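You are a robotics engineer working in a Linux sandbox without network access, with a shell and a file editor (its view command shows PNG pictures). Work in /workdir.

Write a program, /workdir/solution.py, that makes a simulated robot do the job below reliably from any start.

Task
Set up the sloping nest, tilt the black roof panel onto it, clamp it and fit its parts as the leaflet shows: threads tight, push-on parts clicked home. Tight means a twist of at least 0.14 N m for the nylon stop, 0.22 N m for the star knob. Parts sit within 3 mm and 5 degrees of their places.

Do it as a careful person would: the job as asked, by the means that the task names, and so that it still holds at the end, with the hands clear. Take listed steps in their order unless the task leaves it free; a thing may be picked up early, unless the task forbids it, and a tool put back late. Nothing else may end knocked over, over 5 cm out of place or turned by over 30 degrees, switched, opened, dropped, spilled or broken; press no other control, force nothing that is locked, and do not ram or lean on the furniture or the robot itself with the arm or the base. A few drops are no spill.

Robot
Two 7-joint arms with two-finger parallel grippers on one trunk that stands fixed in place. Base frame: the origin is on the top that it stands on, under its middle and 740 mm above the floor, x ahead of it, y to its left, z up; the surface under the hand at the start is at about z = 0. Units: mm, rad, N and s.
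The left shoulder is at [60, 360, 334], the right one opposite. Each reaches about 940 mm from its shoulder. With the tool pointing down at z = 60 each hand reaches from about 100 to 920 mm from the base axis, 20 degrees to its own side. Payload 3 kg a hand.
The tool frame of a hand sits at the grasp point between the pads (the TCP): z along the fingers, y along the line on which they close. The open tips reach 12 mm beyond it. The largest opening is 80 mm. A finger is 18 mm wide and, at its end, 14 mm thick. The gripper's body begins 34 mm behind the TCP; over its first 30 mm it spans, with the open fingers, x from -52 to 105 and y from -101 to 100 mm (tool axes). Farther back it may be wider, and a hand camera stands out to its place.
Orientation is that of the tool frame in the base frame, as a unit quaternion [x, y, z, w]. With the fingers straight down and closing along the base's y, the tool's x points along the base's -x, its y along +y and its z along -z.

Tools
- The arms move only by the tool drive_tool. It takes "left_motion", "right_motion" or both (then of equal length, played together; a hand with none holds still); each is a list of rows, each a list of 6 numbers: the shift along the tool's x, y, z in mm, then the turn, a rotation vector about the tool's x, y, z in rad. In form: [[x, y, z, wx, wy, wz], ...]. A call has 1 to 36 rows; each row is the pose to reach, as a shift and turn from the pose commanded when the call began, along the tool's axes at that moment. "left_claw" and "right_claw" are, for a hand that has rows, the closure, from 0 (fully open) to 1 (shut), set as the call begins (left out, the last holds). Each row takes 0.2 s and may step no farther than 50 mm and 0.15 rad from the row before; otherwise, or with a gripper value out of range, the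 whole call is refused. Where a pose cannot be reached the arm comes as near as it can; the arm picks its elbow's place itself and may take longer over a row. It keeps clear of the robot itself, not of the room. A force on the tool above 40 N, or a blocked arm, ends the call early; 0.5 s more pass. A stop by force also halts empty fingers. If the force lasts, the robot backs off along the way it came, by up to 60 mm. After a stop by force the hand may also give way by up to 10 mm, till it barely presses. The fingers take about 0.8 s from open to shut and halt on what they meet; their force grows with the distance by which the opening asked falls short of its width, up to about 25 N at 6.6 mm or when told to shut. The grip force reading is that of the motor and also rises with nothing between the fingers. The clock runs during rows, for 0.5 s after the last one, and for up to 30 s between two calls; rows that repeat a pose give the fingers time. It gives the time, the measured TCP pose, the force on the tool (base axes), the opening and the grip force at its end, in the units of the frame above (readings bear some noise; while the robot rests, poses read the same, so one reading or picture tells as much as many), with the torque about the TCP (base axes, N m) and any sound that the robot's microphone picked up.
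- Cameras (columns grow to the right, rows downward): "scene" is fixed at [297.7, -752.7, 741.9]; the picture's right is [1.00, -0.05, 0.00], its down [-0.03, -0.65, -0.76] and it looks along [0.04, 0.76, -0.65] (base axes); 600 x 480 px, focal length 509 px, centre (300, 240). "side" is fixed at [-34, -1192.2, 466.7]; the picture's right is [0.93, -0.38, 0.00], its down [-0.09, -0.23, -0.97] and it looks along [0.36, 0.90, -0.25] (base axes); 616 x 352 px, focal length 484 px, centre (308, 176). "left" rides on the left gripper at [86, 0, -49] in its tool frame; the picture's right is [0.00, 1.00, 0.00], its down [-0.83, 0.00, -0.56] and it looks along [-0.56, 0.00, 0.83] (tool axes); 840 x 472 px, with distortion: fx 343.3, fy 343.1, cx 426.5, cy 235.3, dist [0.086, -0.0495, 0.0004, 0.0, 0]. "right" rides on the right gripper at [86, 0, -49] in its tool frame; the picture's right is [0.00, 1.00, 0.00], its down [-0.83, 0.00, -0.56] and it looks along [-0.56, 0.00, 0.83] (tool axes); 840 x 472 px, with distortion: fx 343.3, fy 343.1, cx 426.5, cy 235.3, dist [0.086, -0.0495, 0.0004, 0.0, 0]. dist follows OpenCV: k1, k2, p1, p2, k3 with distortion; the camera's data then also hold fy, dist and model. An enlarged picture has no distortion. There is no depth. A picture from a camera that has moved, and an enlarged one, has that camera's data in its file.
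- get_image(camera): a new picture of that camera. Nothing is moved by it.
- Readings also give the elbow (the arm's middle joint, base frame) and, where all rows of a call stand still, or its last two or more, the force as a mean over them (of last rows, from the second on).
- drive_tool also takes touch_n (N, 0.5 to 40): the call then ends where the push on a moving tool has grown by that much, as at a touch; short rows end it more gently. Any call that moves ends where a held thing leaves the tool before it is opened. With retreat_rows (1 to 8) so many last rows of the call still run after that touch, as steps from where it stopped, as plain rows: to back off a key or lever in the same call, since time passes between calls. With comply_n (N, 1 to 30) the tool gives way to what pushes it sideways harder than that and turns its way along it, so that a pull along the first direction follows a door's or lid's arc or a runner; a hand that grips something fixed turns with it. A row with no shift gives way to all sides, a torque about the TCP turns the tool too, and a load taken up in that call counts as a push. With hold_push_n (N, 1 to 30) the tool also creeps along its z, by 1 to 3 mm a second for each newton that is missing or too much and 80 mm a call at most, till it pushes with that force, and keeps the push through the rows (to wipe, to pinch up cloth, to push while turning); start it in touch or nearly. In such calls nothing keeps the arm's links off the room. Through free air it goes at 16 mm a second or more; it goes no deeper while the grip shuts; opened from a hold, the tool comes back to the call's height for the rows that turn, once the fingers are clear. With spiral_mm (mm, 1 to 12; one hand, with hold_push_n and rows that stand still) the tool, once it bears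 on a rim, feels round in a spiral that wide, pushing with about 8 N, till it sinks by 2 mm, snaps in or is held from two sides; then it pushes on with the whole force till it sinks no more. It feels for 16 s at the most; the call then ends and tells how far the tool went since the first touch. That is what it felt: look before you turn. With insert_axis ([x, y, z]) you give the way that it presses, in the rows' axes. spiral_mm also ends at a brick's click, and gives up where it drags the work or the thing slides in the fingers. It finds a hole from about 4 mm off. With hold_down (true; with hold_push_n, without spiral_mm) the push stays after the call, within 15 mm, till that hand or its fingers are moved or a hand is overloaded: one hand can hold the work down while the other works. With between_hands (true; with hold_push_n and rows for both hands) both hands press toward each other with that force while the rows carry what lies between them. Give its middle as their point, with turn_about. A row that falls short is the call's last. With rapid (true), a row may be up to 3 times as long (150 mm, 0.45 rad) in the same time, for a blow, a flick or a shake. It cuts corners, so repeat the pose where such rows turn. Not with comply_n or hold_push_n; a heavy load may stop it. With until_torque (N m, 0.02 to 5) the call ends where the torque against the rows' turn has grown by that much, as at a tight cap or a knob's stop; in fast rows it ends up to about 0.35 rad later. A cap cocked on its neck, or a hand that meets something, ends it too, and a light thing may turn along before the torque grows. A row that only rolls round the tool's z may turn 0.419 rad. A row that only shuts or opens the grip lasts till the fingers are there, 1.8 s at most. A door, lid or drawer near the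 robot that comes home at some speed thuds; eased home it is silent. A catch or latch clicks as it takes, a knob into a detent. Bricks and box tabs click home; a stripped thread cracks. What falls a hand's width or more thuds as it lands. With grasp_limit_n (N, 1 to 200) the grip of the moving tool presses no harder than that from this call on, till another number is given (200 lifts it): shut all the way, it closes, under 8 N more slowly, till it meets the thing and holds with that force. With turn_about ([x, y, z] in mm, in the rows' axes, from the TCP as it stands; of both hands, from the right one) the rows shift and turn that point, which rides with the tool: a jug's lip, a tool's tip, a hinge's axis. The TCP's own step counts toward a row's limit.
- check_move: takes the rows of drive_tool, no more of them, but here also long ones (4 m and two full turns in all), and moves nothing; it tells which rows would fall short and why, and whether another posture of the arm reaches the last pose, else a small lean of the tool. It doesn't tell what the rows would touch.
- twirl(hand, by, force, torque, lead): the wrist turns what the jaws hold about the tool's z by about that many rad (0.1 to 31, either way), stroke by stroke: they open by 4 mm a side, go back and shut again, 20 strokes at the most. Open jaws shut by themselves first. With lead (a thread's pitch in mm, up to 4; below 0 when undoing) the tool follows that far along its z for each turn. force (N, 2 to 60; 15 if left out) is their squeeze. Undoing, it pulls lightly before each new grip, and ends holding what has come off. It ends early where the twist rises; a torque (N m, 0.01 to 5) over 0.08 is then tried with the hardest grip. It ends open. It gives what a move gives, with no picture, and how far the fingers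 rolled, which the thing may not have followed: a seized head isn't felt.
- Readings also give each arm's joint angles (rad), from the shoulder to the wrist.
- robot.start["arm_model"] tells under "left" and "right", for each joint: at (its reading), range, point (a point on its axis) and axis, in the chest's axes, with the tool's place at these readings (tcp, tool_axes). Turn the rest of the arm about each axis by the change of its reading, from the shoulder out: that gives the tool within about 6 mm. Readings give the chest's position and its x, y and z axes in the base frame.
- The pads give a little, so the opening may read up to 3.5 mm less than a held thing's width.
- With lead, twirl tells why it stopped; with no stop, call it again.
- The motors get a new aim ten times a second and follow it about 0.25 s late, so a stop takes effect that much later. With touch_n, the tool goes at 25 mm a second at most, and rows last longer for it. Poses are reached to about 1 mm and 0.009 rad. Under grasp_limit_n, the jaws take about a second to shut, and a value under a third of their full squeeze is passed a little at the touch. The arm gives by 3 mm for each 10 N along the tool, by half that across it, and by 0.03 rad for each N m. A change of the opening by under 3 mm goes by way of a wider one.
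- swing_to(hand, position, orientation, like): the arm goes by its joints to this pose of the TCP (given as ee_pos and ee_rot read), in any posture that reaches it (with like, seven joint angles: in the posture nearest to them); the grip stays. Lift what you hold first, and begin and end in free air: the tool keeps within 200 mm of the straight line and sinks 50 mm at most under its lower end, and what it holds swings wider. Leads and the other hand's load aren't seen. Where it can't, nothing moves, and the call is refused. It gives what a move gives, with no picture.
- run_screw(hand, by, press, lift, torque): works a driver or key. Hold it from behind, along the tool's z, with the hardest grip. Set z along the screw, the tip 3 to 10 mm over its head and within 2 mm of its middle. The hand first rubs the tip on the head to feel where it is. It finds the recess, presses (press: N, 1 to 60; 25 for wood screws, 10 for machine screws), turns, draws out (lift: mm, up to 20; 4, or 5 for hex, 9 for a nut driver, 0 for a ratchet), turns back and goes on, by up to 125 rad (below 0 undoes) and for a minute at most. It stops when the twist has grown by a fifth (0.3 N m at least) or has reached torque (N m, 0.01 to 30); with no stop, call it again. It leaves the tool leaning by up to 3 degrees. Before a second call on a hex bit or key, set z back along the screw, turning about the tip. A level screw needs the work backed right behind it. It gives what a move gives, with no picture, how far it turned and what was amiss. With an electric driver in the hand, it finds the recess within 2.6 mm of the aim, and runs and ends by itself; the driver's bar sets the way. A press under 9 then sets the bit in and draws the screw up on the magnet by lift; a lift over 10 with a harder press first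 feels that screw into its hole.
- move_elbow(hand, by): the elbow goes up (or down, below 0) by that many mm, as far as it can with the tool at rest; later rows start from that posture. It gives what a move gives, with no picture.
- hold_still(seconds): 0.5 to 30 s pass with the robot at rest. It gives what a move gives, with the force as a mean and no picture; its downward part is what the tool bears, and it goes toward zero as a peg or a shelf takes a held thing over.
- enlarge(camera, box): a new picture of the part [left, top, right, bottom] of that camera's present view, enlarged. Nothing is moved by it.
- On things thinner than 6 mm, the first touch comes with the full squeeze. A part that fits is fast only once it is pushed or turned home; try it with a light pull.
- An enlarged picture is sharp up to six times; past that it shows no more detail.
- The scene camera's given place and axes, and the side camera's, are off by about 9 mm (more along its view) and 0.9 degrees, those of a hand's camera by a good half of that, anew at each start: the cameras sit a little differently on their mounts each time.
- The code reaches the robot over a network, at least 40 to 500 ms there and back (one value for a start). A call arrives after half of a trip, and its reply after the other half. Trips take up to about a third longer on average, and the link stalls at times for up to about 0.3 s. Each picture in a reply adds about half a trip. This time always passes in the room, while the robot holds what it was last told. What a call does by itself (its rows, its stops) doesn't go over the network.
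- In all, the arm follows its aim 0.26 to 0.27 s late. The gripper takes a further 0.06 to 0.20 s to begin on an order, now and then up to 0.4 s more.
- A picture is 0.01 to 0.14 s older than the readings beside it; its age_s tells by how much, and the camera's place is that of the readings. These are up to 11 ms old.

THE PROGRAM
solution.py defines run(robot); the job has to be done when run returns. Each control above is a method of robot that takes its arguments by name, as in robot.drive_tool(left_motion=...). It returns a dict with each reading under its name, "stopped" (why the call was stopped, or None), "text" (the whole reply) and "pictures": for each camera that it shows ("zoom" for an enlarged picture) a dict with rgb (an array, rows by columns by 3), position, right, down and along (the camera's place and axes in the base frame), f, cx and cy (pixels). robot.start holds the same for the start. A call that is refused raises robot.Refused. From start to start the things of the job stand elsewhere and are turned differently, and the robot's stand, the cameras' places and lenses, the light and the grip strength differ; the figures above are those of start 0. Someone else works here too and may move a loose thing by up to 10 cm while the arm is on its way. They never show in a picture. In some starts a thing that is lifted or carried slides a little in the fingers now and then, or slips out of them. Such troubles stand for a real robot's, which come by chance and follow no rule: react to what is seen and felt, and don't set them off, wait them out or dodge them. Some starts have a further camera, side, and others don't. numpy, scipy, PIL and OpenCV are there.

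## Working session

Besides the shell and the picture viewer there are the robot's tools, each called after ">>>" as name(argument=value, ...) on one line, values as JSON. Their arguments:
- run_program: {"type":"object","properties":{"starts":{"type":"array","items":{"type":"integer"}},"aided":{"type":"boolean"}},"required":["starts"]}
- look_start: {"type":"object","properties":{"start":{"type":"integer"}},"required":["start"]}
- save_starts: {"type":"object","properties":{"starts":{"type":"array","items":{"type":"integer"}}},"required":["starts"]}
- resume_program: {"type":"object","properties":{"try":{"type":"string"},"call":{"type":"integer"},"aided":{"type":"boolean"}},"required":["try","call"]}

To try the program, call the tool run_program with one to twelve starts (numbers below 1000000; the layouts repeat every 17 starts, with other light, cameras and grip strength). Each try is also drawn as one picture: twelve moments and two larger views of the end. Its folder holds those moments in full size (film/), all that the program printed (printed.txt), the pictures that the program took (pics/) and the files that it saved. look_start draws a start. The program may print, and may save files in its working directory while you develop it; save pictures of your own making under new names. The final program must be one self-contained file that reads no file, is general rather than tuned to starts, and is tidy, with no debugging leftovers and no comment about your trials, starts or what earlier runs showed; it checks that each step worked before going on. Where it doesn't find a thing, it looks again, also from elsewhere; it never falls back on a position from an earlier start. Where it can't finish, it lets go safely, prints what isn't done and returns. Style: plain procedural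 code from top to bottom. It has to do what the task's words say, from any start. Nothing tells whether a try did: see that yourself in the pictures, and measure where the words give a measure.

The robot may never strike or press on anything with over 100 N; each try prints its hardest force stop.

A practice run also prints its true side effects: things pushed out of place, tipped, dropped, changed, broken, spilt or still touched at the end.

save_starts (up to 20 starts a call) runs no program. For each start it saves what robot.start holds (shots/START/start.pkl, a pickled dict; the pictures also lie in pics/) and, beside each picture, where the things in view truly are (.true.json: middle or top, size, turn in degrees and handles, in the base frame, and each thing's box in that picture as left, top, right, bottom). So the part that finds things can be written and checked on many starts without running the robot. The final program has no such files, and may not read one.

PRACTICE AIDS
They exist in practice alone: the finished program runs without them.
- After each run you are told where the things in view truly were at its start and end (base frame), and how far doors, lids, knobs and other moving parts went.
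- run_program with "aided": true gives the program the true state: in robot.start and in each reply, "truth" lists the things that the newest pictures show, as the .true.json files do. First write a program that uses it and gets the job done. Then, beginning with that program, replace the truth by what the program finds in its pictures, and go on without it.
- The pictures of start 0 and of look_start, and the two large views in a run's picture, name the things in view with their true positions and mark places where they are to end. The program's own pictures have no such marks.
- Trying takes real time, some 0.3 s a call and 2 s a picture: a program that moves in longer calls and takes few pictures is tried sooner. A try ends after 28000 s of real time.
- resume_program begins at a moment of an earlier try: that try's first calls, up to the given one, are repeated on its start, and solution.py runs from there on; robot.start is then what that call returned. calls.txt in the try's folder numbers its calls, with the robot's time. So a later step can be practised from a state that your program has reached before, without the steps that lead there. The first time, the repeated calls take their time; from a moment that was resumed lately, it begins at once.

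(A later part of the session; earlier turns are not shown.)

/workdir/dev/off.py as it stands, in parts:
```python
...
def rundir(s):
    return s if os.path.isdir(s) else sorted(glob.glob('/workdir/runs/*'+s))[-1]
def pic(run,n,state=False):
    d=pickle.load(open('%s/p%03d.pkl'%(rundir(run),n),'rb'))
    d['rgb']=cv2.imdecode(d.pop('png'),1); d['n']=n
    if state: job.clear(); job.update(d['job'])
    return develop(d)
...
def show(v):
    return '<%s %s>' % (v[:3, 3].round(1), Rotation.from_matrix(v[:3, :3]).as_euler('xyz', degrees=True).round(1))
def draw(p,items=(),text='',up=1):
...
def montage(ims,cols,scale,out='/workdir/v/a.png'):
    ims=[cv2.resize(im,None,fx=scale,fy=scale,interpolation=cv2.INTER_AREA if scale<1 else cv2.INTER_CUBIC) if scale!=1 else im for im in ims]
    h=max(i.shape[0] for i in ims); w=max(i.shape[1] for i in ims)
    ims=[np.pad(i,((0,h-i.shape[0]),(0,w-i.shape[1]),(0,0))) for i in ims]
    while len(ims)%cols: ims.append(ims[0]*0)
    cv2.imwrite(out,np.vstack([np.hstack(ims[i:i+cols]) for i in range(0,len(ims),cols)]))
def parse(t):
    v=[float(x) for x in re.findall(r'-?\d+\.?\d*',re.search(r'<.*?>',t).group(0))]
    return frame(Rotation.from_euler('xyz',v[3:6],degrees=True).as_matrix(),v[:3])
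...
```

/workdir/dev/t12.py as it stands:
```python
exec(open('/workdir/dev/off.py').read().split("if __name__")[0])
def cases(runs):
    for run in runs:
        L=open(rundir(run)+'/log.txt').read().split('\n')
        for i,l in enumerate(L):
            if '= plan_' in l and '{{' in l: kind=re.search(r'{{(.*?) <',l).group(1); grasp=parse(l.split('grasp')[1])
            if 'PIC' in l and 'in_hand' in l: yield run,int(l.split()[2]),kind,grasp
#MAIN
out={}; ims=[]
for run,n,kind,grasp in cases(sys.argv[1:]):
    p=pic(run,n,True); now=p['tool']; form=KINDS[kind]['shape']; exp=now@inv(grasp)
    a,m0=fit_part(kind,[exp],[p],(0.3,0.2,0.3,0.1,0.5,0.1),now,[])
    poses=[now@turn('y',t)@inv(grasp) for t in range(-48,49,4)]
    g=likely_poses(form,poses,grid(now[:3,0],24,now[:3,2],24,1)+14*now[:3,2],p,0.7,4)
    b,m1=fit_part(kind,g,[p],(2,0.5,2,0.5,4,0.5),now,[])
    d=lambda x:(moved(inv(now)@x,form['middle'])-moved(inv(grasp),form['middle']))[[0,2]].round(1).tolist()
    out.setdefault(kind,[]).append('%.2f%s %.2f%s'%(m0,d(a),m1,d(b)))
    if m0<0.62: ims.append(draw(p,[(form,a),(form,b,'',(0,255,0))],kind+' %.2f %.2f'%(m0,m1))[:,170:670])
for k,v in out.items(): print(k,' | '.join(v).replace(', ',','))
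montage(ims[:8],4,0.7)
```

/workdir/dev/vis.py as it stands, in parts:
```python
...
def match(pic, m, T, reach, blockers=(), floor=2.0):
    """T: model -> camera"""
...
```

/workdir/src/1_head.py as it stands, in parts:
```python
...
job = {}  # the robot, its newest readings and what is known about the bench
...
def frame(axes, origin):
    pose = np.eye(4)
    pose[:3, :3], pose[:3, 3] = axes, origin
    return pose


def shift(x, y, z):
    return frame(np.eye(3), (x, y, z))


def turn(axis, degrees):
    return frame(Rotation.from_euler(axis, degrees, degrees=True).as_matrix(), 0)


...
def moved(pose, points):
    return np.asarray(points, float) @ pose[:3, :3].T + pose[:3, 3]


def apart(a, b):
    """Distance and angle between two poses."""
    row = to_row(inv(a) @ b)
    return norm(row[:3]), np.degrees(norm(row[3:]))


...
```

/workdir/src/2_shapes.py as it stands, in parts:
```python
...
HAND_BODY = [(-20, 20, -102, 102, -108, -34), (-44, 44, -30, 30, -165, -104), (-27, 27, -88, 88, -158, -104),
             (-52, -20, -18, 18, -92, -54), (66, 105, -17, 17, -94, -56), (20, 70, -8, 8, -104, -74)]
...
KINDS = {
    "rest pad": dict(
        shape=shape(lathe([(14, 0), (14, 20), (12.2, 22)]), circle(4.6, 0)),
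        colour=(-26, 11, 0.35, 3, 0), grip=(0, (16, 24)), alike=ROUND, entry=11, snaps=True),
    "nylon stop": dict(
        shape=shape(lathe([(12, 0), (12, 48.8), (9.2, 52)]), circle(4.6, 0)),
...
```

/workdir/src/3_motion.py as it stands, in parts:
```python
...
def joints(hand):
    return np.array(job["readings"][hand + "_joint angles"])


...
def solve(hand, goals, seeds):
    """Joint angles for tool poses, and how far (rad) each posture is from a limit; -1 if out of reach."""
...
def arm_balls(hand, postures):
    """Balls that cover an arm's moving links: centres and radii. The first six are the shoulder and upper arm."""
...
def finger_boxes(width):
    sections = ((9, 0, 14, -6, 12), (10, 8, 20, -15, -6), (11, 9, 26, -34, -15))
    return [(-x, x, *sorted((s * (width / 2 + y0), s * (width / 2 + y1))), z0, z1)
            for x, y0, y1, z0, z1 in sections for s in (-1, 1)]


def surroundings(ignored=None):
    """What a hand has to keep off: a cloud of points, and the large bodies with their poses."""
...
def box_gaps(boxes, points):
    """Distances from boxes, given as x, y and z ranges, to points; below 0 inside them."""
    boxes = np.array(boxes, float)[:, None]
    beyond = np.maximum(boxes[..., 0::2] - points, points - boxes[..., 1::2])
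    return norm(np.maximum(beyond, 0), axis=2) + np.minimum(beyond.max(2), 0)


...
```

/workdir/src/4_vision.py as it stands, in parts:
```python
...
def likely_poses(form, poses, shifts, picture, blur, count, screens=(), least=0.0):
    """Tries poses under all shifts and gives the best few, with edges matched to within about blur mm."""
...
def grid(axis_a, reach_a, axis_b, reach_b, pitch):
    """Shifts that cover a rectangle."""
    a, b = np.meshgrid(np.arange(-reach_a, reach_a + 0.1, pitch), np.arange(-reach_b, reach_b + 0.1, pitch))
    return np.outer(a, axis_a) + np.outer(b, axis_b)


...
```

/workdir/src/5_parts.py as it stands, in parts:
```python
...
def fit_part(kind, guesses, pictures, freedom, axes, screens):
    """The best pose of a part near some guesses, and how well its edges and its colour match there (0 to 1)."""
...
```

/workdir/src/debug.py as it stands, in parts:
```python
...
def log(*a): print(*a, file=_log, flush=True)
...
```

```bash
cd /workdir && cat > dev/t14.py <<'E'
exec(open('/workdir/dev/off.py').read().split("if __name__")[0])
names=['tip','tip','f1','f1','f2','f2','body','wrist','nose','cw','cam','boom']
ims=[]
for a in sys.argv[1:]:
    run,call=a.split(':'); L=open(rundir(run)+'/log.txt').read().split('\n')
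    i=next(i for i,l in enumerate(L) if l.startswith(call+' '))
    n=int(next(l for l in L[i::-1] if 'PIC' in l).split()[2]); p=pic(run,n,True)
    pos=[float(x) for x in re.search(r'\[(.*?)\] F',L[i]).group(1).split()]; w=float(L[i].split(' w ')[1].split()[0])
    T=frame(p['tool'][:3,:3],pos); part=min(job['loose'],key=lambda q:norm(q['pose'][:3,3]-pos)); cloud,slabs=surroundings(part)
    g=box_gaps(finger_boxes(w)+HAND_BODY,moved(inv(T),cloud))
    print(a,'pic',n,show(T),'rel',(T[:3,3]-part['pose'][:3,3]).round(1),re.search(r'F \[.*?\] M \[.*?\]',L[i]).group(0))
    for k in np.argsort(g.min(1))[:3]:
        c=cloud[g[k].argmin()]; print('   ',names[k],g[k].min().round(1),'tool',moved(inv(T),c).round(),'nest',moved(inv(job['nest']),c).round(),'base',c.round())
    q,_=solve(p['hand'],[T],[joints(p['hand'])]); C,R=arm_balls(p['hand'],q); d=norm(C[0][:,None]-cloud,axis=2)-R[:,None]
    print('    arm ball',d.min(1).argmin(),d.min().round(),cloud[d.min(0).argmin()].round(),'own',box_gaps(finger_boxes(w),moved(inv(T)@part['pose'],KINDS[part['kind']]['shape']['cloud'])).min().round(1))
    ims.append(draw(p,[(KINDS[part['kind']]['shape'],part['pose'])],a))
montage(ims,2,0.7)
E
python dev/t14.py 017_start114:167 017_start114:185 017_start114:275 017_start116:146 017_start7:138 017_start7:212 017_start7:669
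```

```text
017_start114:167 pic 31 <[295.2 286.4  54.9] [179.9 -14.9 -21.1]> rel [-4.3  1.  54.8] F [-0.2 -0.4 -0.9] M [ 0.01 -0.02 -0.03]
    tip 1.1 tool [ 10. -20.  12.] nest [-134.  200.    0.] base [314. 300.  46.]
    tip 15.3 tool [21. 10. 15.] nest [-134.  168.   -0.] base [314. 268.  46.]
    f1 17.1 tool [ 12. -24.  11.] nest [-130.  204.    0.] base [318. 304.  48.]
    arm ball 16 97.0 [398. 277. 162.] own 20.8
017_start114:185 pic 33 <[299.3 286.1  57.5] [-179.9   -0.1  165.1]> rel [ 0.1  1.  57.4] F [ 0.5 -0.3 -0.9] M [-0.01 -0.03 -0.  ]
    tip 2.5 tool [-11.  17.  12.] nest [-134.  200.    0.] base [314. 300.  46.]
    tip 11.4 tool [-19. -14.  12.] nest [-134.  168.   -0.] base [314. 268.  46.]
    f1 15.7 tool [-20.  24.   6.] nest [-122.  204.    0.] base [324. 304.  51.]
    arm ball 16 60.0 [398. 277. 162.] own 24.2
017_start114:275 pic 44 <[297.3  99.4  53.5] [179.9 -30.1  12.7]> rel [-4.4 -1.5 53.4] F [-0.6 -0.5 -1. ] M [-0.04  0.02  0.01]
    tip 0.7 tool [ 6. 27. 13.] nest [-134.  -24.    0.] base [315.  76.  46.]
    tip 8.1 tool [ 14. -12.  17.] nest [-134.   16.    0.] base [314. 116.  46.]
    body 8.8 tool [ 28. -68. -32.] nest [-129.   68.   55.] base [291. 168.  95.]
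    arm ball 16 84.0 [296. 161. 102.] own 4.2
017_start116:146 pic 29 <[221.3 411.5  29.3] [176.6 -19.1 147.7]> rel [ 1.5  1.  29.2] F [ 1.1 -1.  -0.9] M [-0.02 -0.08 -0.  ]
    f1 3.8 tool [12. 40. -7.] nest [-161.  250.   11.] base [236. 450.  42.]
    f2 6.7 tool [ 6. 45. -9.] nest [-154.  250.    7.] base [243. 450.  42.]
    tip 8.2 tool [15. 36.  1.] nest [-169.  250.    9.] base [229. 450.  36.]
    arm ball 15 45.0 [347. 376. 162.] own 0.6
017_start7:138 pic 28 <[206.2 412.   38.9] [-168.7   12.1  -19.5]> rel [ 4.8 -1.6 38.8] F [ 0.5 -1.   0. ] M [ 0.01 -0.01  0.02]
    tip 5.0 tool [ -6. -36.  12.] nest [-183.  250.   17.] base [212. 450.  36.]
    f1 11.5 tool [ -1. -40.   5.] nest [-174.  250.   19.] base [219. 450.  42.]
    f2 18.5 tool [ 14. -46.   3.] nest [-161.  250.   11.] base [235. 450.  42.]
    arm ball 16 77.0 [347. 377. 162.] own 3.2
017_start7:212 pic 35 <[205.9 412.   28.7] [177.5 -24.6 151.8]> rel [ 4.2 -1.5 28.6] F [-0.6 -0.7  0.8] M [ 0.02  0.01 -0.02]
    f1 3.1 tool [11. 40. -8.] nest [-174.  250.   19.] base [219. 450.  42.]
    body 4.7 tool [-21.  95. -29.] nest [-118.  279.   -4.] base [279. 479.  50.]
    f2 4.8 tool [  5.  44. -10.] nest [-168.  250.   15.] base [227. 450.  42.]
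    arm ball 15 39.0 [347. 377. 162.] own 2.2
017_start7:669 pic 86 <[318.2 -24.7  19. ] [-179.7   30.2 -103.5]> rel [ 0.8  1.1 18.9] F [-0.1  0.3  0.1] M [-0.01  0.01 -0.02]
    cw 8.0 tool [-58. -19. -49.] nest [ -44. -204.   -0.] base [342.  -4.  91.]
    body 11.3 tool [-28.  41. -26.] nest [-114. -204.   -0.] base [281.  -4.  55.]
    tip 14.5 tool [-20.  33.  20.] nest [-126. -190.  -43.] base [292.  10.  12.]
    arm ball 12 39.0 [354.  14. 186.] own 4.5
```

View /workdir/v/a.png

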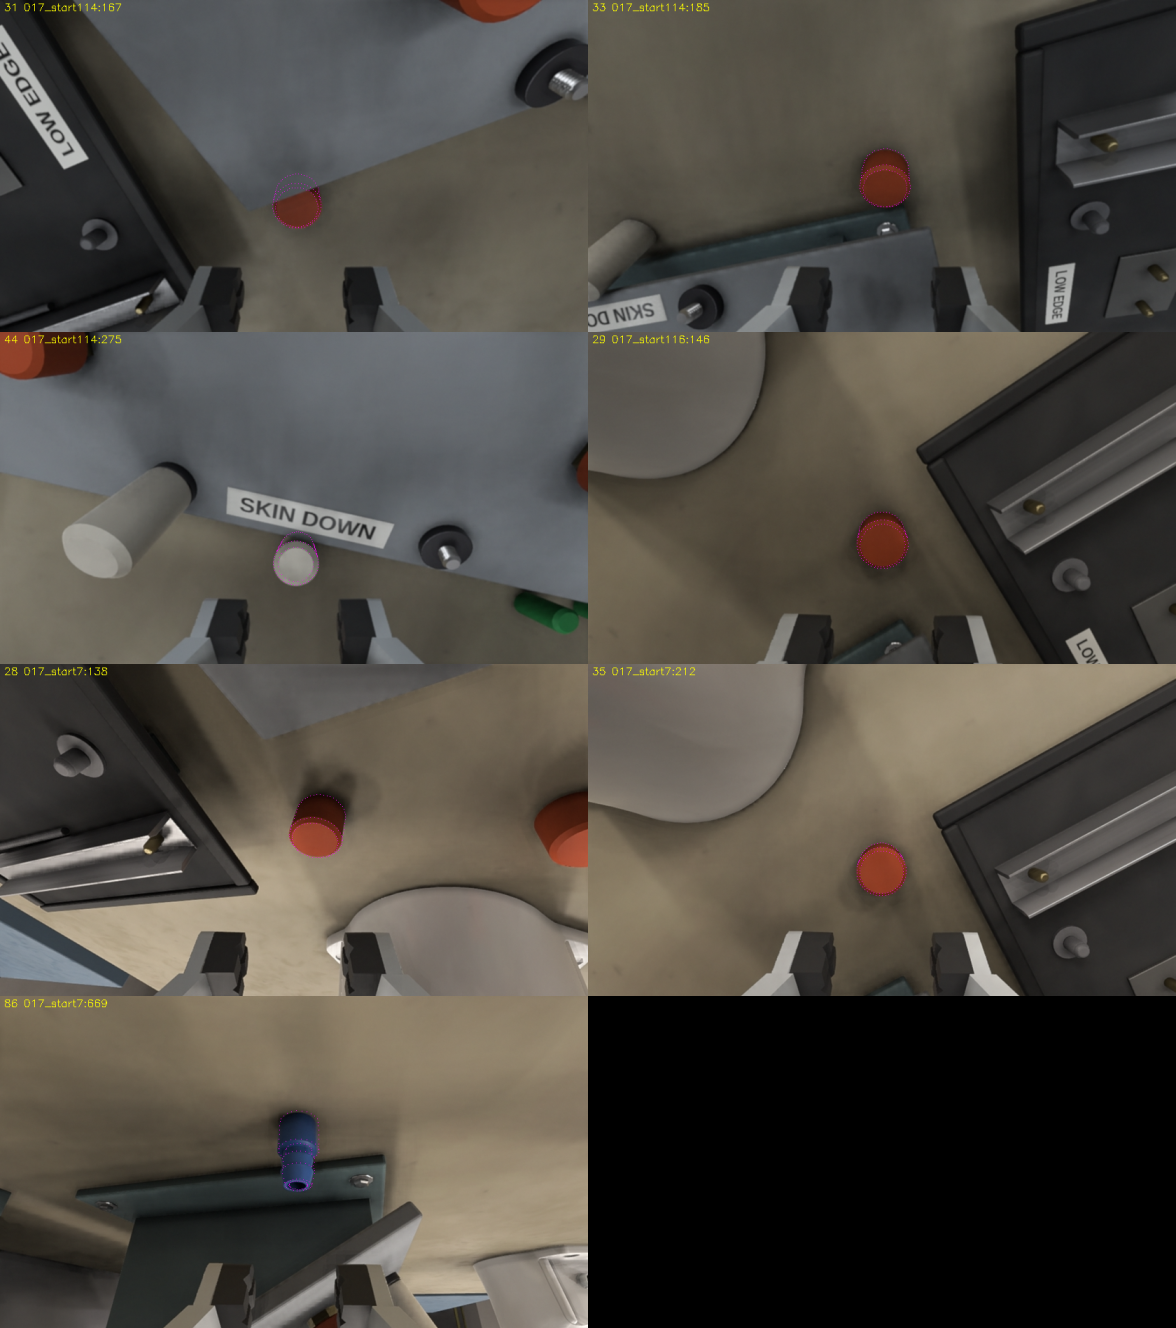

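```bash
cd /workdir && python - <<'E'
import re,glob,collections
D=collections.defaultdict(list)
for f in glob.glob('runs/017*/log.txt'):
    last=''
    for l in open(f):
        if 'PIC' in l: last=l
        m=re.match(r'   seen (.*?) (<.*>|None) (\S+)',l)
        if m:
            v=[float(x) for x in re.findall(r'-?\d+\.?\d*',m.group(2))][:3] or [9,9,9]
            D[(m.group(1),'near' if 'look' not in last else 'far')].append((float(m.group(3)),v[2],(v[0]**2+v[1]**2)**.5))
for k,v in sorted(D.items()): print(k,len(v),'lowest',sorted(x[0] for x in v)[:5],'z',min(x[1] for x in v),max(x[1] for x in v),'xy %.1f'%max(x[2] for x in v))
E
cat > /tmp/q.py <<'E'
exec(open('/workdir/dev/t12.py').read().split("#MAIN")[0])
def cases(runs):
    for run in runs:
        L=open(rundir(run)+'/log.txt').read().split('\n')
        for i,l in enumerate(L):
            if '= plan_' in l and '{{' in l and 'set_down' not in L[i+1]: kind=re.search(r'{{(.*?) <',l).group(1); grasp=parse(l.split('grasp')[1])
            if 'PIC' in l and 'fasten/in_hand' in l: yield run,int(l.split()[2]),kind,grasp
out={}
for run,n,kind,grasp in cases(sys.argv[1:]):
    p=pic(run,n,True); now=p['tool']; form=KINDS[kind]['shape']; exp=now@inv(grasp)
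    poses=[now@turn('y',t)@inv(grasp) for t in range(-48,49,4)]
    g=likely_poses(form,poses,grid(now[:3,0],24,now[:3,2],24,1)+14*now[:3,2],p,0.7,4)
    b,m1=fit_part(kind,g+[exp],[p],(2,0.5,2,0.5,4,0.5),now,[])
    a,m0=fit_part(kind,[shift(*moved(b-exp,form['middle']))@exp,exp],[p],(2,0.5,2,0.05,0.05,0.05),now,[])
    if apart(b,exp)[1]>3.5 or m1<0.6: print(run[-3:],n,kind.split()[-1],'free %.2f sq %.2f'%(m1,m0),'ang %.1f'%apart(b,exp)[1],'d %.1f %.1f'%(apart(b,exp)[0],apart(a,exp)[0]))
E
(python /tmp/q.py 017_start107 017_start112 017_start116 017_start1 > /tmp/a.txt 2>&1 & python /tmp/q.py 017_start7 017_start106 017_start111 017_start114 > /tmp/b.txt 2>&1; wait); cat /tmp/a.txt /tmp/b.txt
```

```text
('clamp bar', 'far') 14 lowest [0.52, 0.57, 0.59, 0.62, 0.63] z -1.3 0.1 xy 1.2
('clamp bar', 'near') 15 lowest [0.84, 0.86, 0.88, 0.89, 0.91] z -1.2 0.1 xy 1.1
('control box', 'far') 7 lowest [0.73, 0.75, 0.76, 0.77, 0.78] z -0.3 0.5 xy 1.8
('control box', 'near') 7 lowest [0.76, 0.78, 0.79, 0.81, 0.82] z -1.3 1.0 xy 1.3
('drain spout', 'far') 14 lowest [0.7, 0.7, 0.73, 0.74, 0.78] z -0.0 1.2 xy 2.4
('drain spout', 'near') 14 lowest [0.82, 0.88, 0.92, 0.93, 0.93] z -0.5 0.3 xy 0.9
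('motor', 'far') 7 lowest [0.64, 0.67, 0.69, 0.74, 0.75] z -0.8 0.1 xy 1.2
('motor', 'near') 7 lowest [0.54, 0.56, 0.67, 0.7, 0.71] z -0.9 0.0 xy 1.1
('nylon stop', 'far') 14 lowest [0.64, 0.66, 0.69, 0.72, 0.73] z -0.1 0.8 xy 0.4
('nylon stop', 'near') 16 lowest [0.76, 0.8, 0.86, 0.86, 0.89] z -0.7 0.3 xy 0.8
('rail buffer', 'far') 14 lowest [0.58, 0.6, 0.61, 0.61, 0.63] z -0.3 1.3 xy 2.4
('rail buffer', 'near') 14 lowest [0.79, 0.86, 0.86, 0.88, 0.88] z -0.8 1.6 xy 0.6
('rail slider', 'far') 15 lowest [0.38, 0.51, 0.59, 0.59, 0.6] z -2.4 6.4 xy 1.4
('rail slider', 'near') 14 lowest [0.65, 0.69, 0.7, 0.78, 0.78] z -2.5 2.8 xy 0.9
('rest pad', 'near') 32 lowest [0.83, 0.84, 0.85, 0.85, 0.87] z -0.8 0.3 xy 0.6
('star knob', 'far') 14 lowest [0.7, 0.71, 0.72, 0.73, 0.73] z -1.0 0.6 xy 0.4
('star knob', 'near') 14 lowest [0.75, 0.76, 0.77, 0.77, 0.78] z -0.6 0.3 xy 0.6
107 36 stop free 1.00 sq 1.00 ang 5.3 d 1.8 1.9
107 69 slider free 0.81 sq 0.82 ang 5.6 d 2.9 0.2
112 38 stop free 0.98 sq 0.83 ang 6.6 d 3.4 1.5
112 79 motor free 0.52 sq 0.49 ang 0.5 d 1.1 1.4
116 42 stop free 0.90 sq 0.91 ang 8.1 d 1.6 1.1
116 90 slider free 0.91 sq 0.88 ang 3.9 d 2.3 1.8
116 99 motor free 0.55 sq 0.58 ang 0.3 d 0.7 0.7
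rt1 39 stop free 0.93 sq 0.84 ang 4.7 d 3.0 1.3
111 81 motor free 0.56 sq 0.55 ang 0.3 d 0.6 0.7
```

```bash
cd /workdir; ls src dev runs; wc -l src/*; cat mk.sh mkr.sh; cat src/1_head.py src/3_motion.py
```

```text
dev:
dims.py
dims2.py
dims3.py
ed.py
ev.py
exp.py
he.py
job1.pkl
job11.pkl
job14.pkl
job2.pkl
job3.pkl
job5.pkl
job7.pkl
job8.pkl
kin.py
lg.sh
lib0.py
mont.py
off.py
panfit.py
sfm.pkl
sfm.py
t1.py
t10.py
t11.py
t12.py
t13.py
t14.py
t2.py
t3.py
t4.py
t5.py
t6.py
t7.py
t8.py
t9.py
tri.py
vis.py

runs:
002_start0
003_start0
004_start0
005_start0
006_start0
007_start0
007_start1
007_start21
007_start3
008_start0
009_start0
010_start1
010_start11
010_start14
010_start2
010_start3
010_start5
010_start7
010_start8
011_start1
012_start1
013_start1
014_start0
014_start1
014_start3
015_start0
016_start0
017_start1
017_start106
017_start107
017_start111
017_start112
017_start114
017_start116
017_start7

src:
1_head.py
2_shapes.py
3_motion.py
4_vision.py
5_parts.py
6_grasps.py
7_handling.py
8_panel.py
9_run.py
debug.py
t_all.py
t_survey.py
t_x.py
   64 src/1_head.py
  175 src/2_shapes.py
  309 src/3_motion.py
  274 src/4_vision.py
  195 src/5_parts.py
  225 src/6_grasps.py
  233 src/7_handling.py
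   83 src/8_panel.py
   57 src/9_run.py
   48 src/debug.py
    1 src/t_all.py
    8 src/t_survey.py
    9 src/t_x.py
 1681 total
#!/bin/bash
# usage: mk.sh test_file   (dev build)   |  mk.sh final
cd /workdir/src
if [ "$1" = final ]; then cat [0-9]_*.py > ../solution.py; else cat [0-9]_*.py $1 debug.py > ../solution.py; fi
python -m py_compile ../solution.py && python -m pyflakes ../solution.py 2>/dev/null | head
#!/bin/bash
# usage: mkr.sh test_file run picture_number   (dev build that resumes with the job's state at that picture)
cd /workdir && ./mk.sh $1 && python - "$2" "$3" <<'PY'
import sys,pickle,base64,zlib
d=pickle.load(open('runs/%s/p%03d.pkl'%(sys.argv[1],int(sys.argv[2])),'rb'))
j={k:v for k,v in d['job'].items()}
st=pickle.load(open('shots/0/start.pkl','rb'))
open('solution.py','a').write('''
def restore(robot):
    import base64,zlib
    job.update(pickle.loads(zlib.decompress(base64.b64decode(%r)))); job['robot']=robot; _n[1]=%d
    command('hold_still',seconds=0.5)
'''%(base64.b64encode(zlib.compress(pickle.dumps(j))),d['call']))
print('resume at call',d['call'],d['stack'])
PY
"""Builds the sunroof module in the order of its leaflet.

Everything is located by fitting its known shape to the edges in the hand cameras' pictures.
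Poses are 4 x 4 matrices in the base frame; lengths are in mm and angles in degrees unless noted.
"""
from itertools import product

import cv2
import numpy as np
from numpy.linalg import inv, norm
from scipy.optimize import least_squares
from scipy.spatial.transform import Rotation

HANDS = ("left", "right")
job = {}  # the robot, its newest readings and what is known about the bench


# ---------------------------------------------------------------- poses

def unit(v):
    return v / np.maximum(norm(v, axis=-1, keepdims=True), 1e-9)


def frame(axes, origin):
    pose = np.eye(4)
    pose[:3, :3], pose[:3, 3] = axes, origin
    return pose


def shift(x, y, z):
    return frame(np.eye(3), (x, y, z))


def turn(axis, degrees):
    return frame(Rotation.from_euler(axis, degrees, degrees=True).as_matrix(), 0)


def from_row(row):
    """The pose for a shift and a rotation vector (rad)."""
    return frame(Rotation.from_rotvec(row[3:]).as_matrix(), row[:3])


def to_row(pose):
    return np.r_[pose[:3, 3], Rotation.from_matrix(pose[:3, :3]).as_rotvec()]


def moved(pose, points):
    return np.asarray(points, float) @ pose[:3, :3].T + pose[:3, 3]


def apart(a, b):
    """Distance and angle between two poses."""
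    row = to_row(inv(a) @ b)
    return norm(row[:3]), np.degrees(norm(row[3:]))


def lean(a, b):
    """Angle between the z axes of two poses."""
    return np.degrees(np.arccos(np.clip(a[:3, 2] @ b[:3, 2], -1, 1)))


DOWN = turn("y", 180)


# ---------------------------------------------------------------- the arms

def command(name, **arguments):
    """Runs one of the robot's controls and keeps its readings and what was heard."""
    reply = getattr(job["robot"], name)(**arguments)
    job["readings"] = reply
    job["heard"] += [line for line in reply["text"].splitlines() if line.startswith("heard")]
    return reply


def tool(hand):
    readings = job["readings"]
    return frame(Rotation.from_quat(readings[hand + "_ee_rot"]).as_matrix(), readings[hand + "_ee_pos"])


def joints(hand):
    return np.array(job["readings"][hand + "_joint angles"])


def opening(hand):
    return job["readings"][hand + "_width"]


def other(hand):
    return HANDS[hand == "left"]


def read_arm(start, hand):
    model, chest = start["arm_model"][hand], np.array(start["chest position"])
    axes = Rotation.from_matrix(np.transpose(model["tool_axes"])).as_matrix()
    return dict(at=np.array(model["at"]), low=np.array(model["range"])[:, 0], high=np.array(model["range"])[:, 1],
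                point=chest + model["point"], axis=unit(np.array(model["axis"])),
                tool=frame(axes, chest + model["tcp"]))


def forward(hand, postures):
    """Tool poses, and a point and the axis of every joint, for rows of joint angles."""
    arm = job["arm"][hand]
    postures = np.atleast_2d(postures)
    chain = np.tile(np.eye(4), (len(postures), 1, 1))
    link, points, axes = chain.copy(), [], []
    for point, axis, angles in zip(arm["point"], arm["axis"], (postures - arm["at"]).T):
        points.append(chain[:, :3, :3] @ point + chain[:, :3, 3])
        axes.append(chain[:, :3, :3] @ axis)
        link[:, :3, :3] = Rotation.from_rotvec(np.outer(angles, axis)).as_matrix()
        link[:, :3, 3] = point - link[:, :3, :3] @ point
        chain = chain @ link
    return chain @ arm["tool"], np.stack(points, 1), np.stack(axes, 1)


def solve(hand, goals, seeds):
    """Joint angles for tool poses, and how far (rad) each posture is from a limit; -1 if out of reach."""
    low, high = job["arm"][hand]["low"], job["arm"][hand]["high"]
    goals, seeds, postures = np.array(goals), np.array(seeds, float), np.array(seeds, float)
    for pull in [0.15] * 30 + [0] * 10:
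        poses, points, axes = forward(hand, postures)
        twist = Rotation.from_matrix(goals[:, :3, :3] @ poses[:, :3, :3].transpose(0, 2, 1)).as_rotvec()
        error = np.c_[(goals - poses)[:, :3, 3] / 300, twist]
        effect = np.concatenate([np.cross(axes, poses[:, None, :3, 3] - points) / 300, axes], 2)
        jacobian = effect.transpose(0, 2, 1)
        off_middle = (2 * postures - low - high) / (high - low)
        wish = -pull * (off_middle ** 5 * (1, 1, 1, 1, 1, 1, 0) + (postures - seeds) * (0, 0, 1, 0, 0, 0, 0))[..., None]
        change = effect @ inv(jacobian @ effect + 0.002 * np.eye(6)) @ (error[..., None] - jacobian @ wish) + wish
        postures += change[..., 0] / np.maximum(1, np.abs(change).max(1) / 0.4)
        postures[:, :6] = np.clip(postures[:, :6], low[:6], high[:6])
        postures[:, 6] -= 2 * np.pi * np.round((postures[:, 6] - (low[6] + high[6]) / 2) / (2 * np.pi))
    slack = np.minimum(postures - low, high - postures)
    slack[:, 3] = np.minimum(slack[:, 3], postures[:, 3] - 0.55)  # the elbow is straight before its limit
    return postures, np.where(norm(error, axis=1) < 0.004, slack.min(1), -1)


def postures_for(hand, goals, manner=(0, 0)):
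    """Postures for tool poses and their slack; manner gives the twist (rad) of the upper arm and of the forearm."""
    arm, goals = job["arm"][hand], np.array(goals)
    towards = goals[:, :3, 3] - arm["point"][0]
    flipped = abs(manner[1]) > 2
    seeds = np.tile([0, 0.5 * flipped, manner[0], 2.1 + 0.6 * flipped, manner[1], 1.2 - 1.2 * flipped, 0], (len(goals), 1))
    seeds[:, 0] = np.arctan2(towards[:, 1], towards[:, 0]) * arm["axis"][0, 2] - manner[0]
    return solve(hand, goals, seeds)


def parked(hand, wrists):
    """Resting postures with the forearm out to the side and the shoulder's narrow face to the other wrist."""
    arm = job["arm"][hand]
    towards = np.atleast_2d(wrists)[:, :2] - arm["point"][0, :2]
    facing = np.clip(np.arctan2(towards[:, 1], towards[:, 0]) * arm["axis"][0, 2], -1.1, 1.1)
    facing[norm(towards, axis=1) > 300] = 0.5
    return [0.15, -0.5, -1.4, 1.9, 0, 1.0, -0.8] + np.outer(facing, (1, 0, -1, 0, 0, 0, 0))


# ---------------------------------------------------------------- keeping clear

def wrist_of(poses):
    return poses[..., :3, 3] - 215 * poses[..., :3, 2]


def arm_balls(hand, postures):
    """Balls that cover an arm's moving links: centres and radii. The first six are the shoulder and upper arm."""
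    poses, points, axes = forward(hand, postures)
    shoulder, elbow, wrist = points[:, 1], points[:, 3], points[:, 5]
    balls = [(shoulder + s * axes[:, 1], 58) for s in (-75, 0, 75)]
    balls += [(shoulder + t * (points[:, 2] - shoulder), 60) for t in (0.3, 0.55, 0.8)]
    balls += [(elbow + s * axes[:, 3], 60) for s in (-50, 50)]
    balls += [(wrist - along * unit(wrist - elbow), 62) for along in (300, 230, 160)]
    balls += [(wrist - along * unit(wrist - elbow) + s * axes[:, 5], 48) for along, s in ((80, 70), (0, 80), (0, 0))]
    balls += [(wrist_of(poses) + ahead * poses[:, :3, 2], 46) for ahead in (0, 35, 70)]
    return np.stack([centre for centre, _ in balls], 1), np.array([radius for _, radius in balls])


def finger_boxes(width):
    sections = ((9, 0, 14, -6, 12), (10, 8, 20, -15, -6), (11, 9, 26, -34, -15))
    return [(-x, x, *sorted((s * (width / 2 + y0), s * (width / 2 + y1))), z0, z1)
            for x, y0, y1, z0, z1 in sections for s in (-1, 1)]


def surroundings(ignored=None):
    """What a hand has to keep off: a cloud of points, and the large bodies with their poses."""
    footprint = job["nest"] @ inv(NEST_RISE)
    slabs = [(BENCH, footprint), (WALL, footprint), (LEAFLET, footprint), (NEST["solids"][0], job["nest"])]
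    clouds = [moved(job["nest"], NEST["cloud"]), moved(footprint, NEST_FOOT["cloud"]),
              moved(footprint, LEAFLET["point"]), POST["cloud"]]
    if job["panel"] is not None:
        slabs.append((PANEL["solids"][0], job["panel"]))
        clouds.append(moved(job["panel"], PANEL["cloud"]))
    clouds += [moved(part["pose"], KINDS[part["kind"]]["shape"]["cloud"])
               for part in job["loose"] + job["fitted"] if part is not ignored]
    return np.concatenate(clouds), [(slab, inv(pose)) for slab, pose in slabs]


def box_gaps(boxes, points):
    """Distances from boxes, given as x, y and z ranges, to points; below 0 inside them."""
    boxes = np.array(boxes, float)[:, None]
    beyond = np.maximum(boxes[..., 0::2] - points, points - boxes[..., 1::2])
    return norm(np.maximum(beyond, 0), axis=2) + np.minimum(beyond.max(2), 0)


def hand_gap(pose, width, around, load=None, tips=1.0):
    """The least gap from a hand and its load to the surroundings; gaps at the fingertips count tips times."""
    cloud, slabs = around
    boxes = np.array(finger_boxes(width) + HAND_BODY + ([] if load is None else [load]), float)
    corners = moved(pose, boxes[:, [(x, y, z) for x in (0, 1) for y in (2, 3) for z in (4, 5)]].reshape(-1, 3))
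    points = moved(inv(pose), cloud)
    gaps = box_gaps(boxes, points[(np.abs(points - (25, 0, -55)) < (110, 125, 125)).all(1)]).min(1, initial=99)
    for slab, into_slab in slabs:
        gaps = np.minimum(gaps, outside(slab, moved(into_slab, corners)).reshape(-1, 8).min(1))
    to_trunk = box_gaps(boxes, moved(inv(pose), KEPT_FREE[:, :3])) - KEPT_FREE[:, 3]
    return min(tips * gaps[:2].min(), gaps[2:].min(), to_trunk.min())


def arm_gaps(hand, postures, others, around):
    """For each posture, the least gap from the arm to the robot and the large bodies, and from its hand to the arms."""
    centres, radii = arm_balls(hand, postures)
    links = np.broadcast_to(arm_balls(other(hand), others)[0], centres.shape)
    rest = np.concatenate([links, np.tile(KEPT_FREE[:, :3], (len(centres), 1, 1))], 1)
    rest_radii = np.r_[radii + SELF_MARGIN, KEPT_FREE[:, 3]]
    gaps = (norm(centres[:, 6:, None] - rest[:, None], axis=3) - radii[6:, None] - rest_radii).min((1, 2))
    for slab, into_slab in around[1]:
        above = outside(slab, moved(into_slab, centres[:, 6:].reshape(-1, 3)))
        gaps = np.minimum(gaps, (above.reshape(len(centres), -1) - radii[6:]).min(1))
    for i, pose in enumerate(forward(hand, postures)[0]):
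        arms = moved(inv(pose), np.concatenate([centres[i, :6], links[i]]))
        to_arms = box_gaps(finger_boxes(60) + HAND_BODY, arms) - np.r_[radii[:6], radii] - SELF_MARGIN
        gaps[i] = min(gaps[i], to_arms.min())
    return gaps


def clearance(hand, postures, around, load=None):
    """For each posture of an arm, the least gap to anything."""
    return np.minimum(arm_gaps(hand, postures, joints(other(hand)), around),
                      [hand_gap(pose, opening(hand), around, load) for pose in forward(hand, postures)[0]])


def raised(hand, posture):
    """A posture with the tool higher up and at a comfortable distance from the shoulder."""
    pose, shoulder = forward(hand, posture)[0][0], job["arm"][hand]["point"][0]
    out = (pose[:3, 3] - shoulder) * (1, 1, 0)
    goal = shift(*unit(out)[:2] * (np.clip(norm(out), 350, 680) - norm(out)), max(0, 300 - pose[2, 3])) @ pose
    return np.r_[solve(hand, [goal], [posture])[0][0, :6], posture[6]]


def plan_route(hand, goal, load):
    """Postures that lead an arm to a goal clear of everything, or None; it grows a tree of routes from either end."""
    arm, ends, around = job["arm"][hand], np.array([joints(hand), goal]), surroundings()
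    tight = np.minimum(clearance(hand, ends, around, load), 40)
    above = np.array([raised(hand, end) for end in ends])

    def clear(a, b):
        passed = np.linspace(a, b, int(np.abs(a - b).max() / 0.04) + 3)
        away = np.abs(passed[:, None] - ends)[..., :6].max(2)
        wanted = np.minimum(22, (tight - 0.3 * np.abs(tight) - 1 + 20 * away).min(1))
        return all((clearance(hand, passed[some], around, load) >= wanted[some]).all()
                   for some in (slice(1, None, 5), slice(None)))

    def nearest(routes, posture):
        return min(routes, key=lambda route: norm((route[-1] - posture) * (1, 1, 1, 1, 0.6, 0.6, 0.4)))

    trees = [[[ends[0]]], [[ends[1]]]]
    for attempt in range(600):
        side = attempt % 2
        aim = above[side] if attempt else ends[0]
        if attempt > 2:
            aim = job["dice"].dirichlet([0.4] * 4) @ np.r_[ends, above]
            aim += job["dice"].normal(size=7) * job["dice"].uniform(0.1, 0.9)
        route = nearest(trees[side], aim)
        step = np.clip(aim, arm["low"] + 0.06, arm["high"] - 0.06) - route[-1]
        route = route + [route[-1] + step / max(1, np.abs(step).max() / (0.4 if attempt > 2 else 2))]
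        if clear(*route[-2:]):
            trees[side].append(route)
            onward = nearest(trees[1 - side], route[-1])
            if clear(route[-1], onward[-1]):
                stops, path = [ends[0]], (onward + route[::-1] if side else route + onward[::-1])[1:]
                while path:
                    far = next(i for i in reversed(range(len(path))) if i == 0 or clear(stops[-1], path[i]))
                    stops, path = stops + [path[far]], path[far + 1:]
                return stops[1:]
    return None


# ---------------------------------------------------------------- moving

def rows_through(hand, path):
    return {hand + "_motion": [to_row(inv(tool(hand)) @ pose).tolist() for pose in path]}


def line_to(hand, goal, pace, grasp=np.eye(4)):
    """Tool poses, about pace mm apart, that take the tool or the thing in its grasp straight to a goal."""
    start = tool(hand) @ inv(grasp)
    row = to_row(inv(start) @ goal)
    count = int(np.clip(np.ceil(max(norm(row[:3]), 330 * norm(row[3:])) / pace), 1, 36))
    return [start @ from_row(row * (i + 1) / count) @ grasp for i in range(count)]


def drive(hand, goal, pace=30, grasp=np.eye(4), **options):
    """Drives the tool or the thing in its grasp straight to a pose; tells whether nothing stopped it."""
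    return not command("drive_tool", **rows_through(hand, line_to(hand, goal, pace, grasp)), **options)["stopped"]


def can_reach(hand, goal):
    return "fall short" not in job["robot"].check_move(**rows_through(hand, line_to(hand, goal, 15)))["text"]


def reach(hand, goal, within=0.9, pace=20, **options):
    """Drives to a pose and trims off what error is left; tells whether the tool got there."""
    for _ in range(4):
        distance, angle = apart(tool(hand), goal)
        if (distance < within and angle < max(0.6, within / 2)) or not drive(hand, goal, pace, **options):
            break
    return apart(tool(hand), goal)[0] < within + 1.5


def stay(hand, rows=1, **options):
    return command("drive_tool", **{hand + "_motion": [[0.0] * 6] * rows}, **options)


def set_fingers(hand, width):
    return stay(hand, **{hand + "_claw": float(np.clip(1 - width / 80, 0, 1))})


def lower(hand):
    """Lowers a hand until what it holds rests on something."""
    drive(hand, shift(0, 0, -tool(hand)[2, 3]) @ tool(hand), 5, touch_n=4)


def swing(hand, posture):
    """Moves an arm evenly in all joints to a posture; tells whether it got there."""
    if np.abs(posture - joints(hand))[:6].max() > 1.3 and not swing(hand, (posture + joints(hand)) / 2):
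        return False
    goal = forward(hand, posture)[0][0]
    try:
        command("swing_to", hand=hand, position=goal[:3, 3].tolist(), like=posture.tolist(),
                orientation=Rotation.from_matrix(goal[:3, :3]).as_quat().tolist())
    except job["robot"].Refused:
        count = int(np.abs(posture - joints(hand)).sum() / 0.055) + 2
        path = forward(hand, np.linspace(joints(hand), posture, count))[0]
        for first in range(1, count, 36):
            if (apart(tool(hand), path[first - 1])[0] > 8
                    or command("drive_tool", **rows_through(hand, path[first:first + 36]))["stopped"]):
                break
    distance, angle = apart(tool(hand), goal)
    return distance < 10 and angle < 3


def holding(hand):
    return opening(hand) > 6 and job["readings"][hand + "_grip_force"] > 8


def travel(hand, posture, load=None):
    """Takes an arm to a posture, clear of everything; tells whether it got there, and with its load."""
    for _ in range(2):
        route = plan_route(hand, posture, load)
        if route and all(swing(hand, stop) and (load is None or holding(hand)) for stop in route):
            return True
        if load is not None and not holding(hand):
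            break
    return False


def make_room(hand, pose):
    """Parks the other arm where it is least in the way of this hand at a pose."""
    posture = parked(other(hand), wrist_of(pose))[0]
    if np.abs(joints(other(hand)) - posture).max() > 0.2 and not travel(other(hand), posture):
        raise RuntimeError(f"the {other(hand)} arm could not be moved aside")


def effort(hand, point):
    """How far a point is from a hand and from its shoulder, for choosing between the hands."""
    return 0.3 * norm(tool(hand)[:3, 3] - point) + max(450, norm((job["arm"][hand]["point"][0] - point)[:2]))
```

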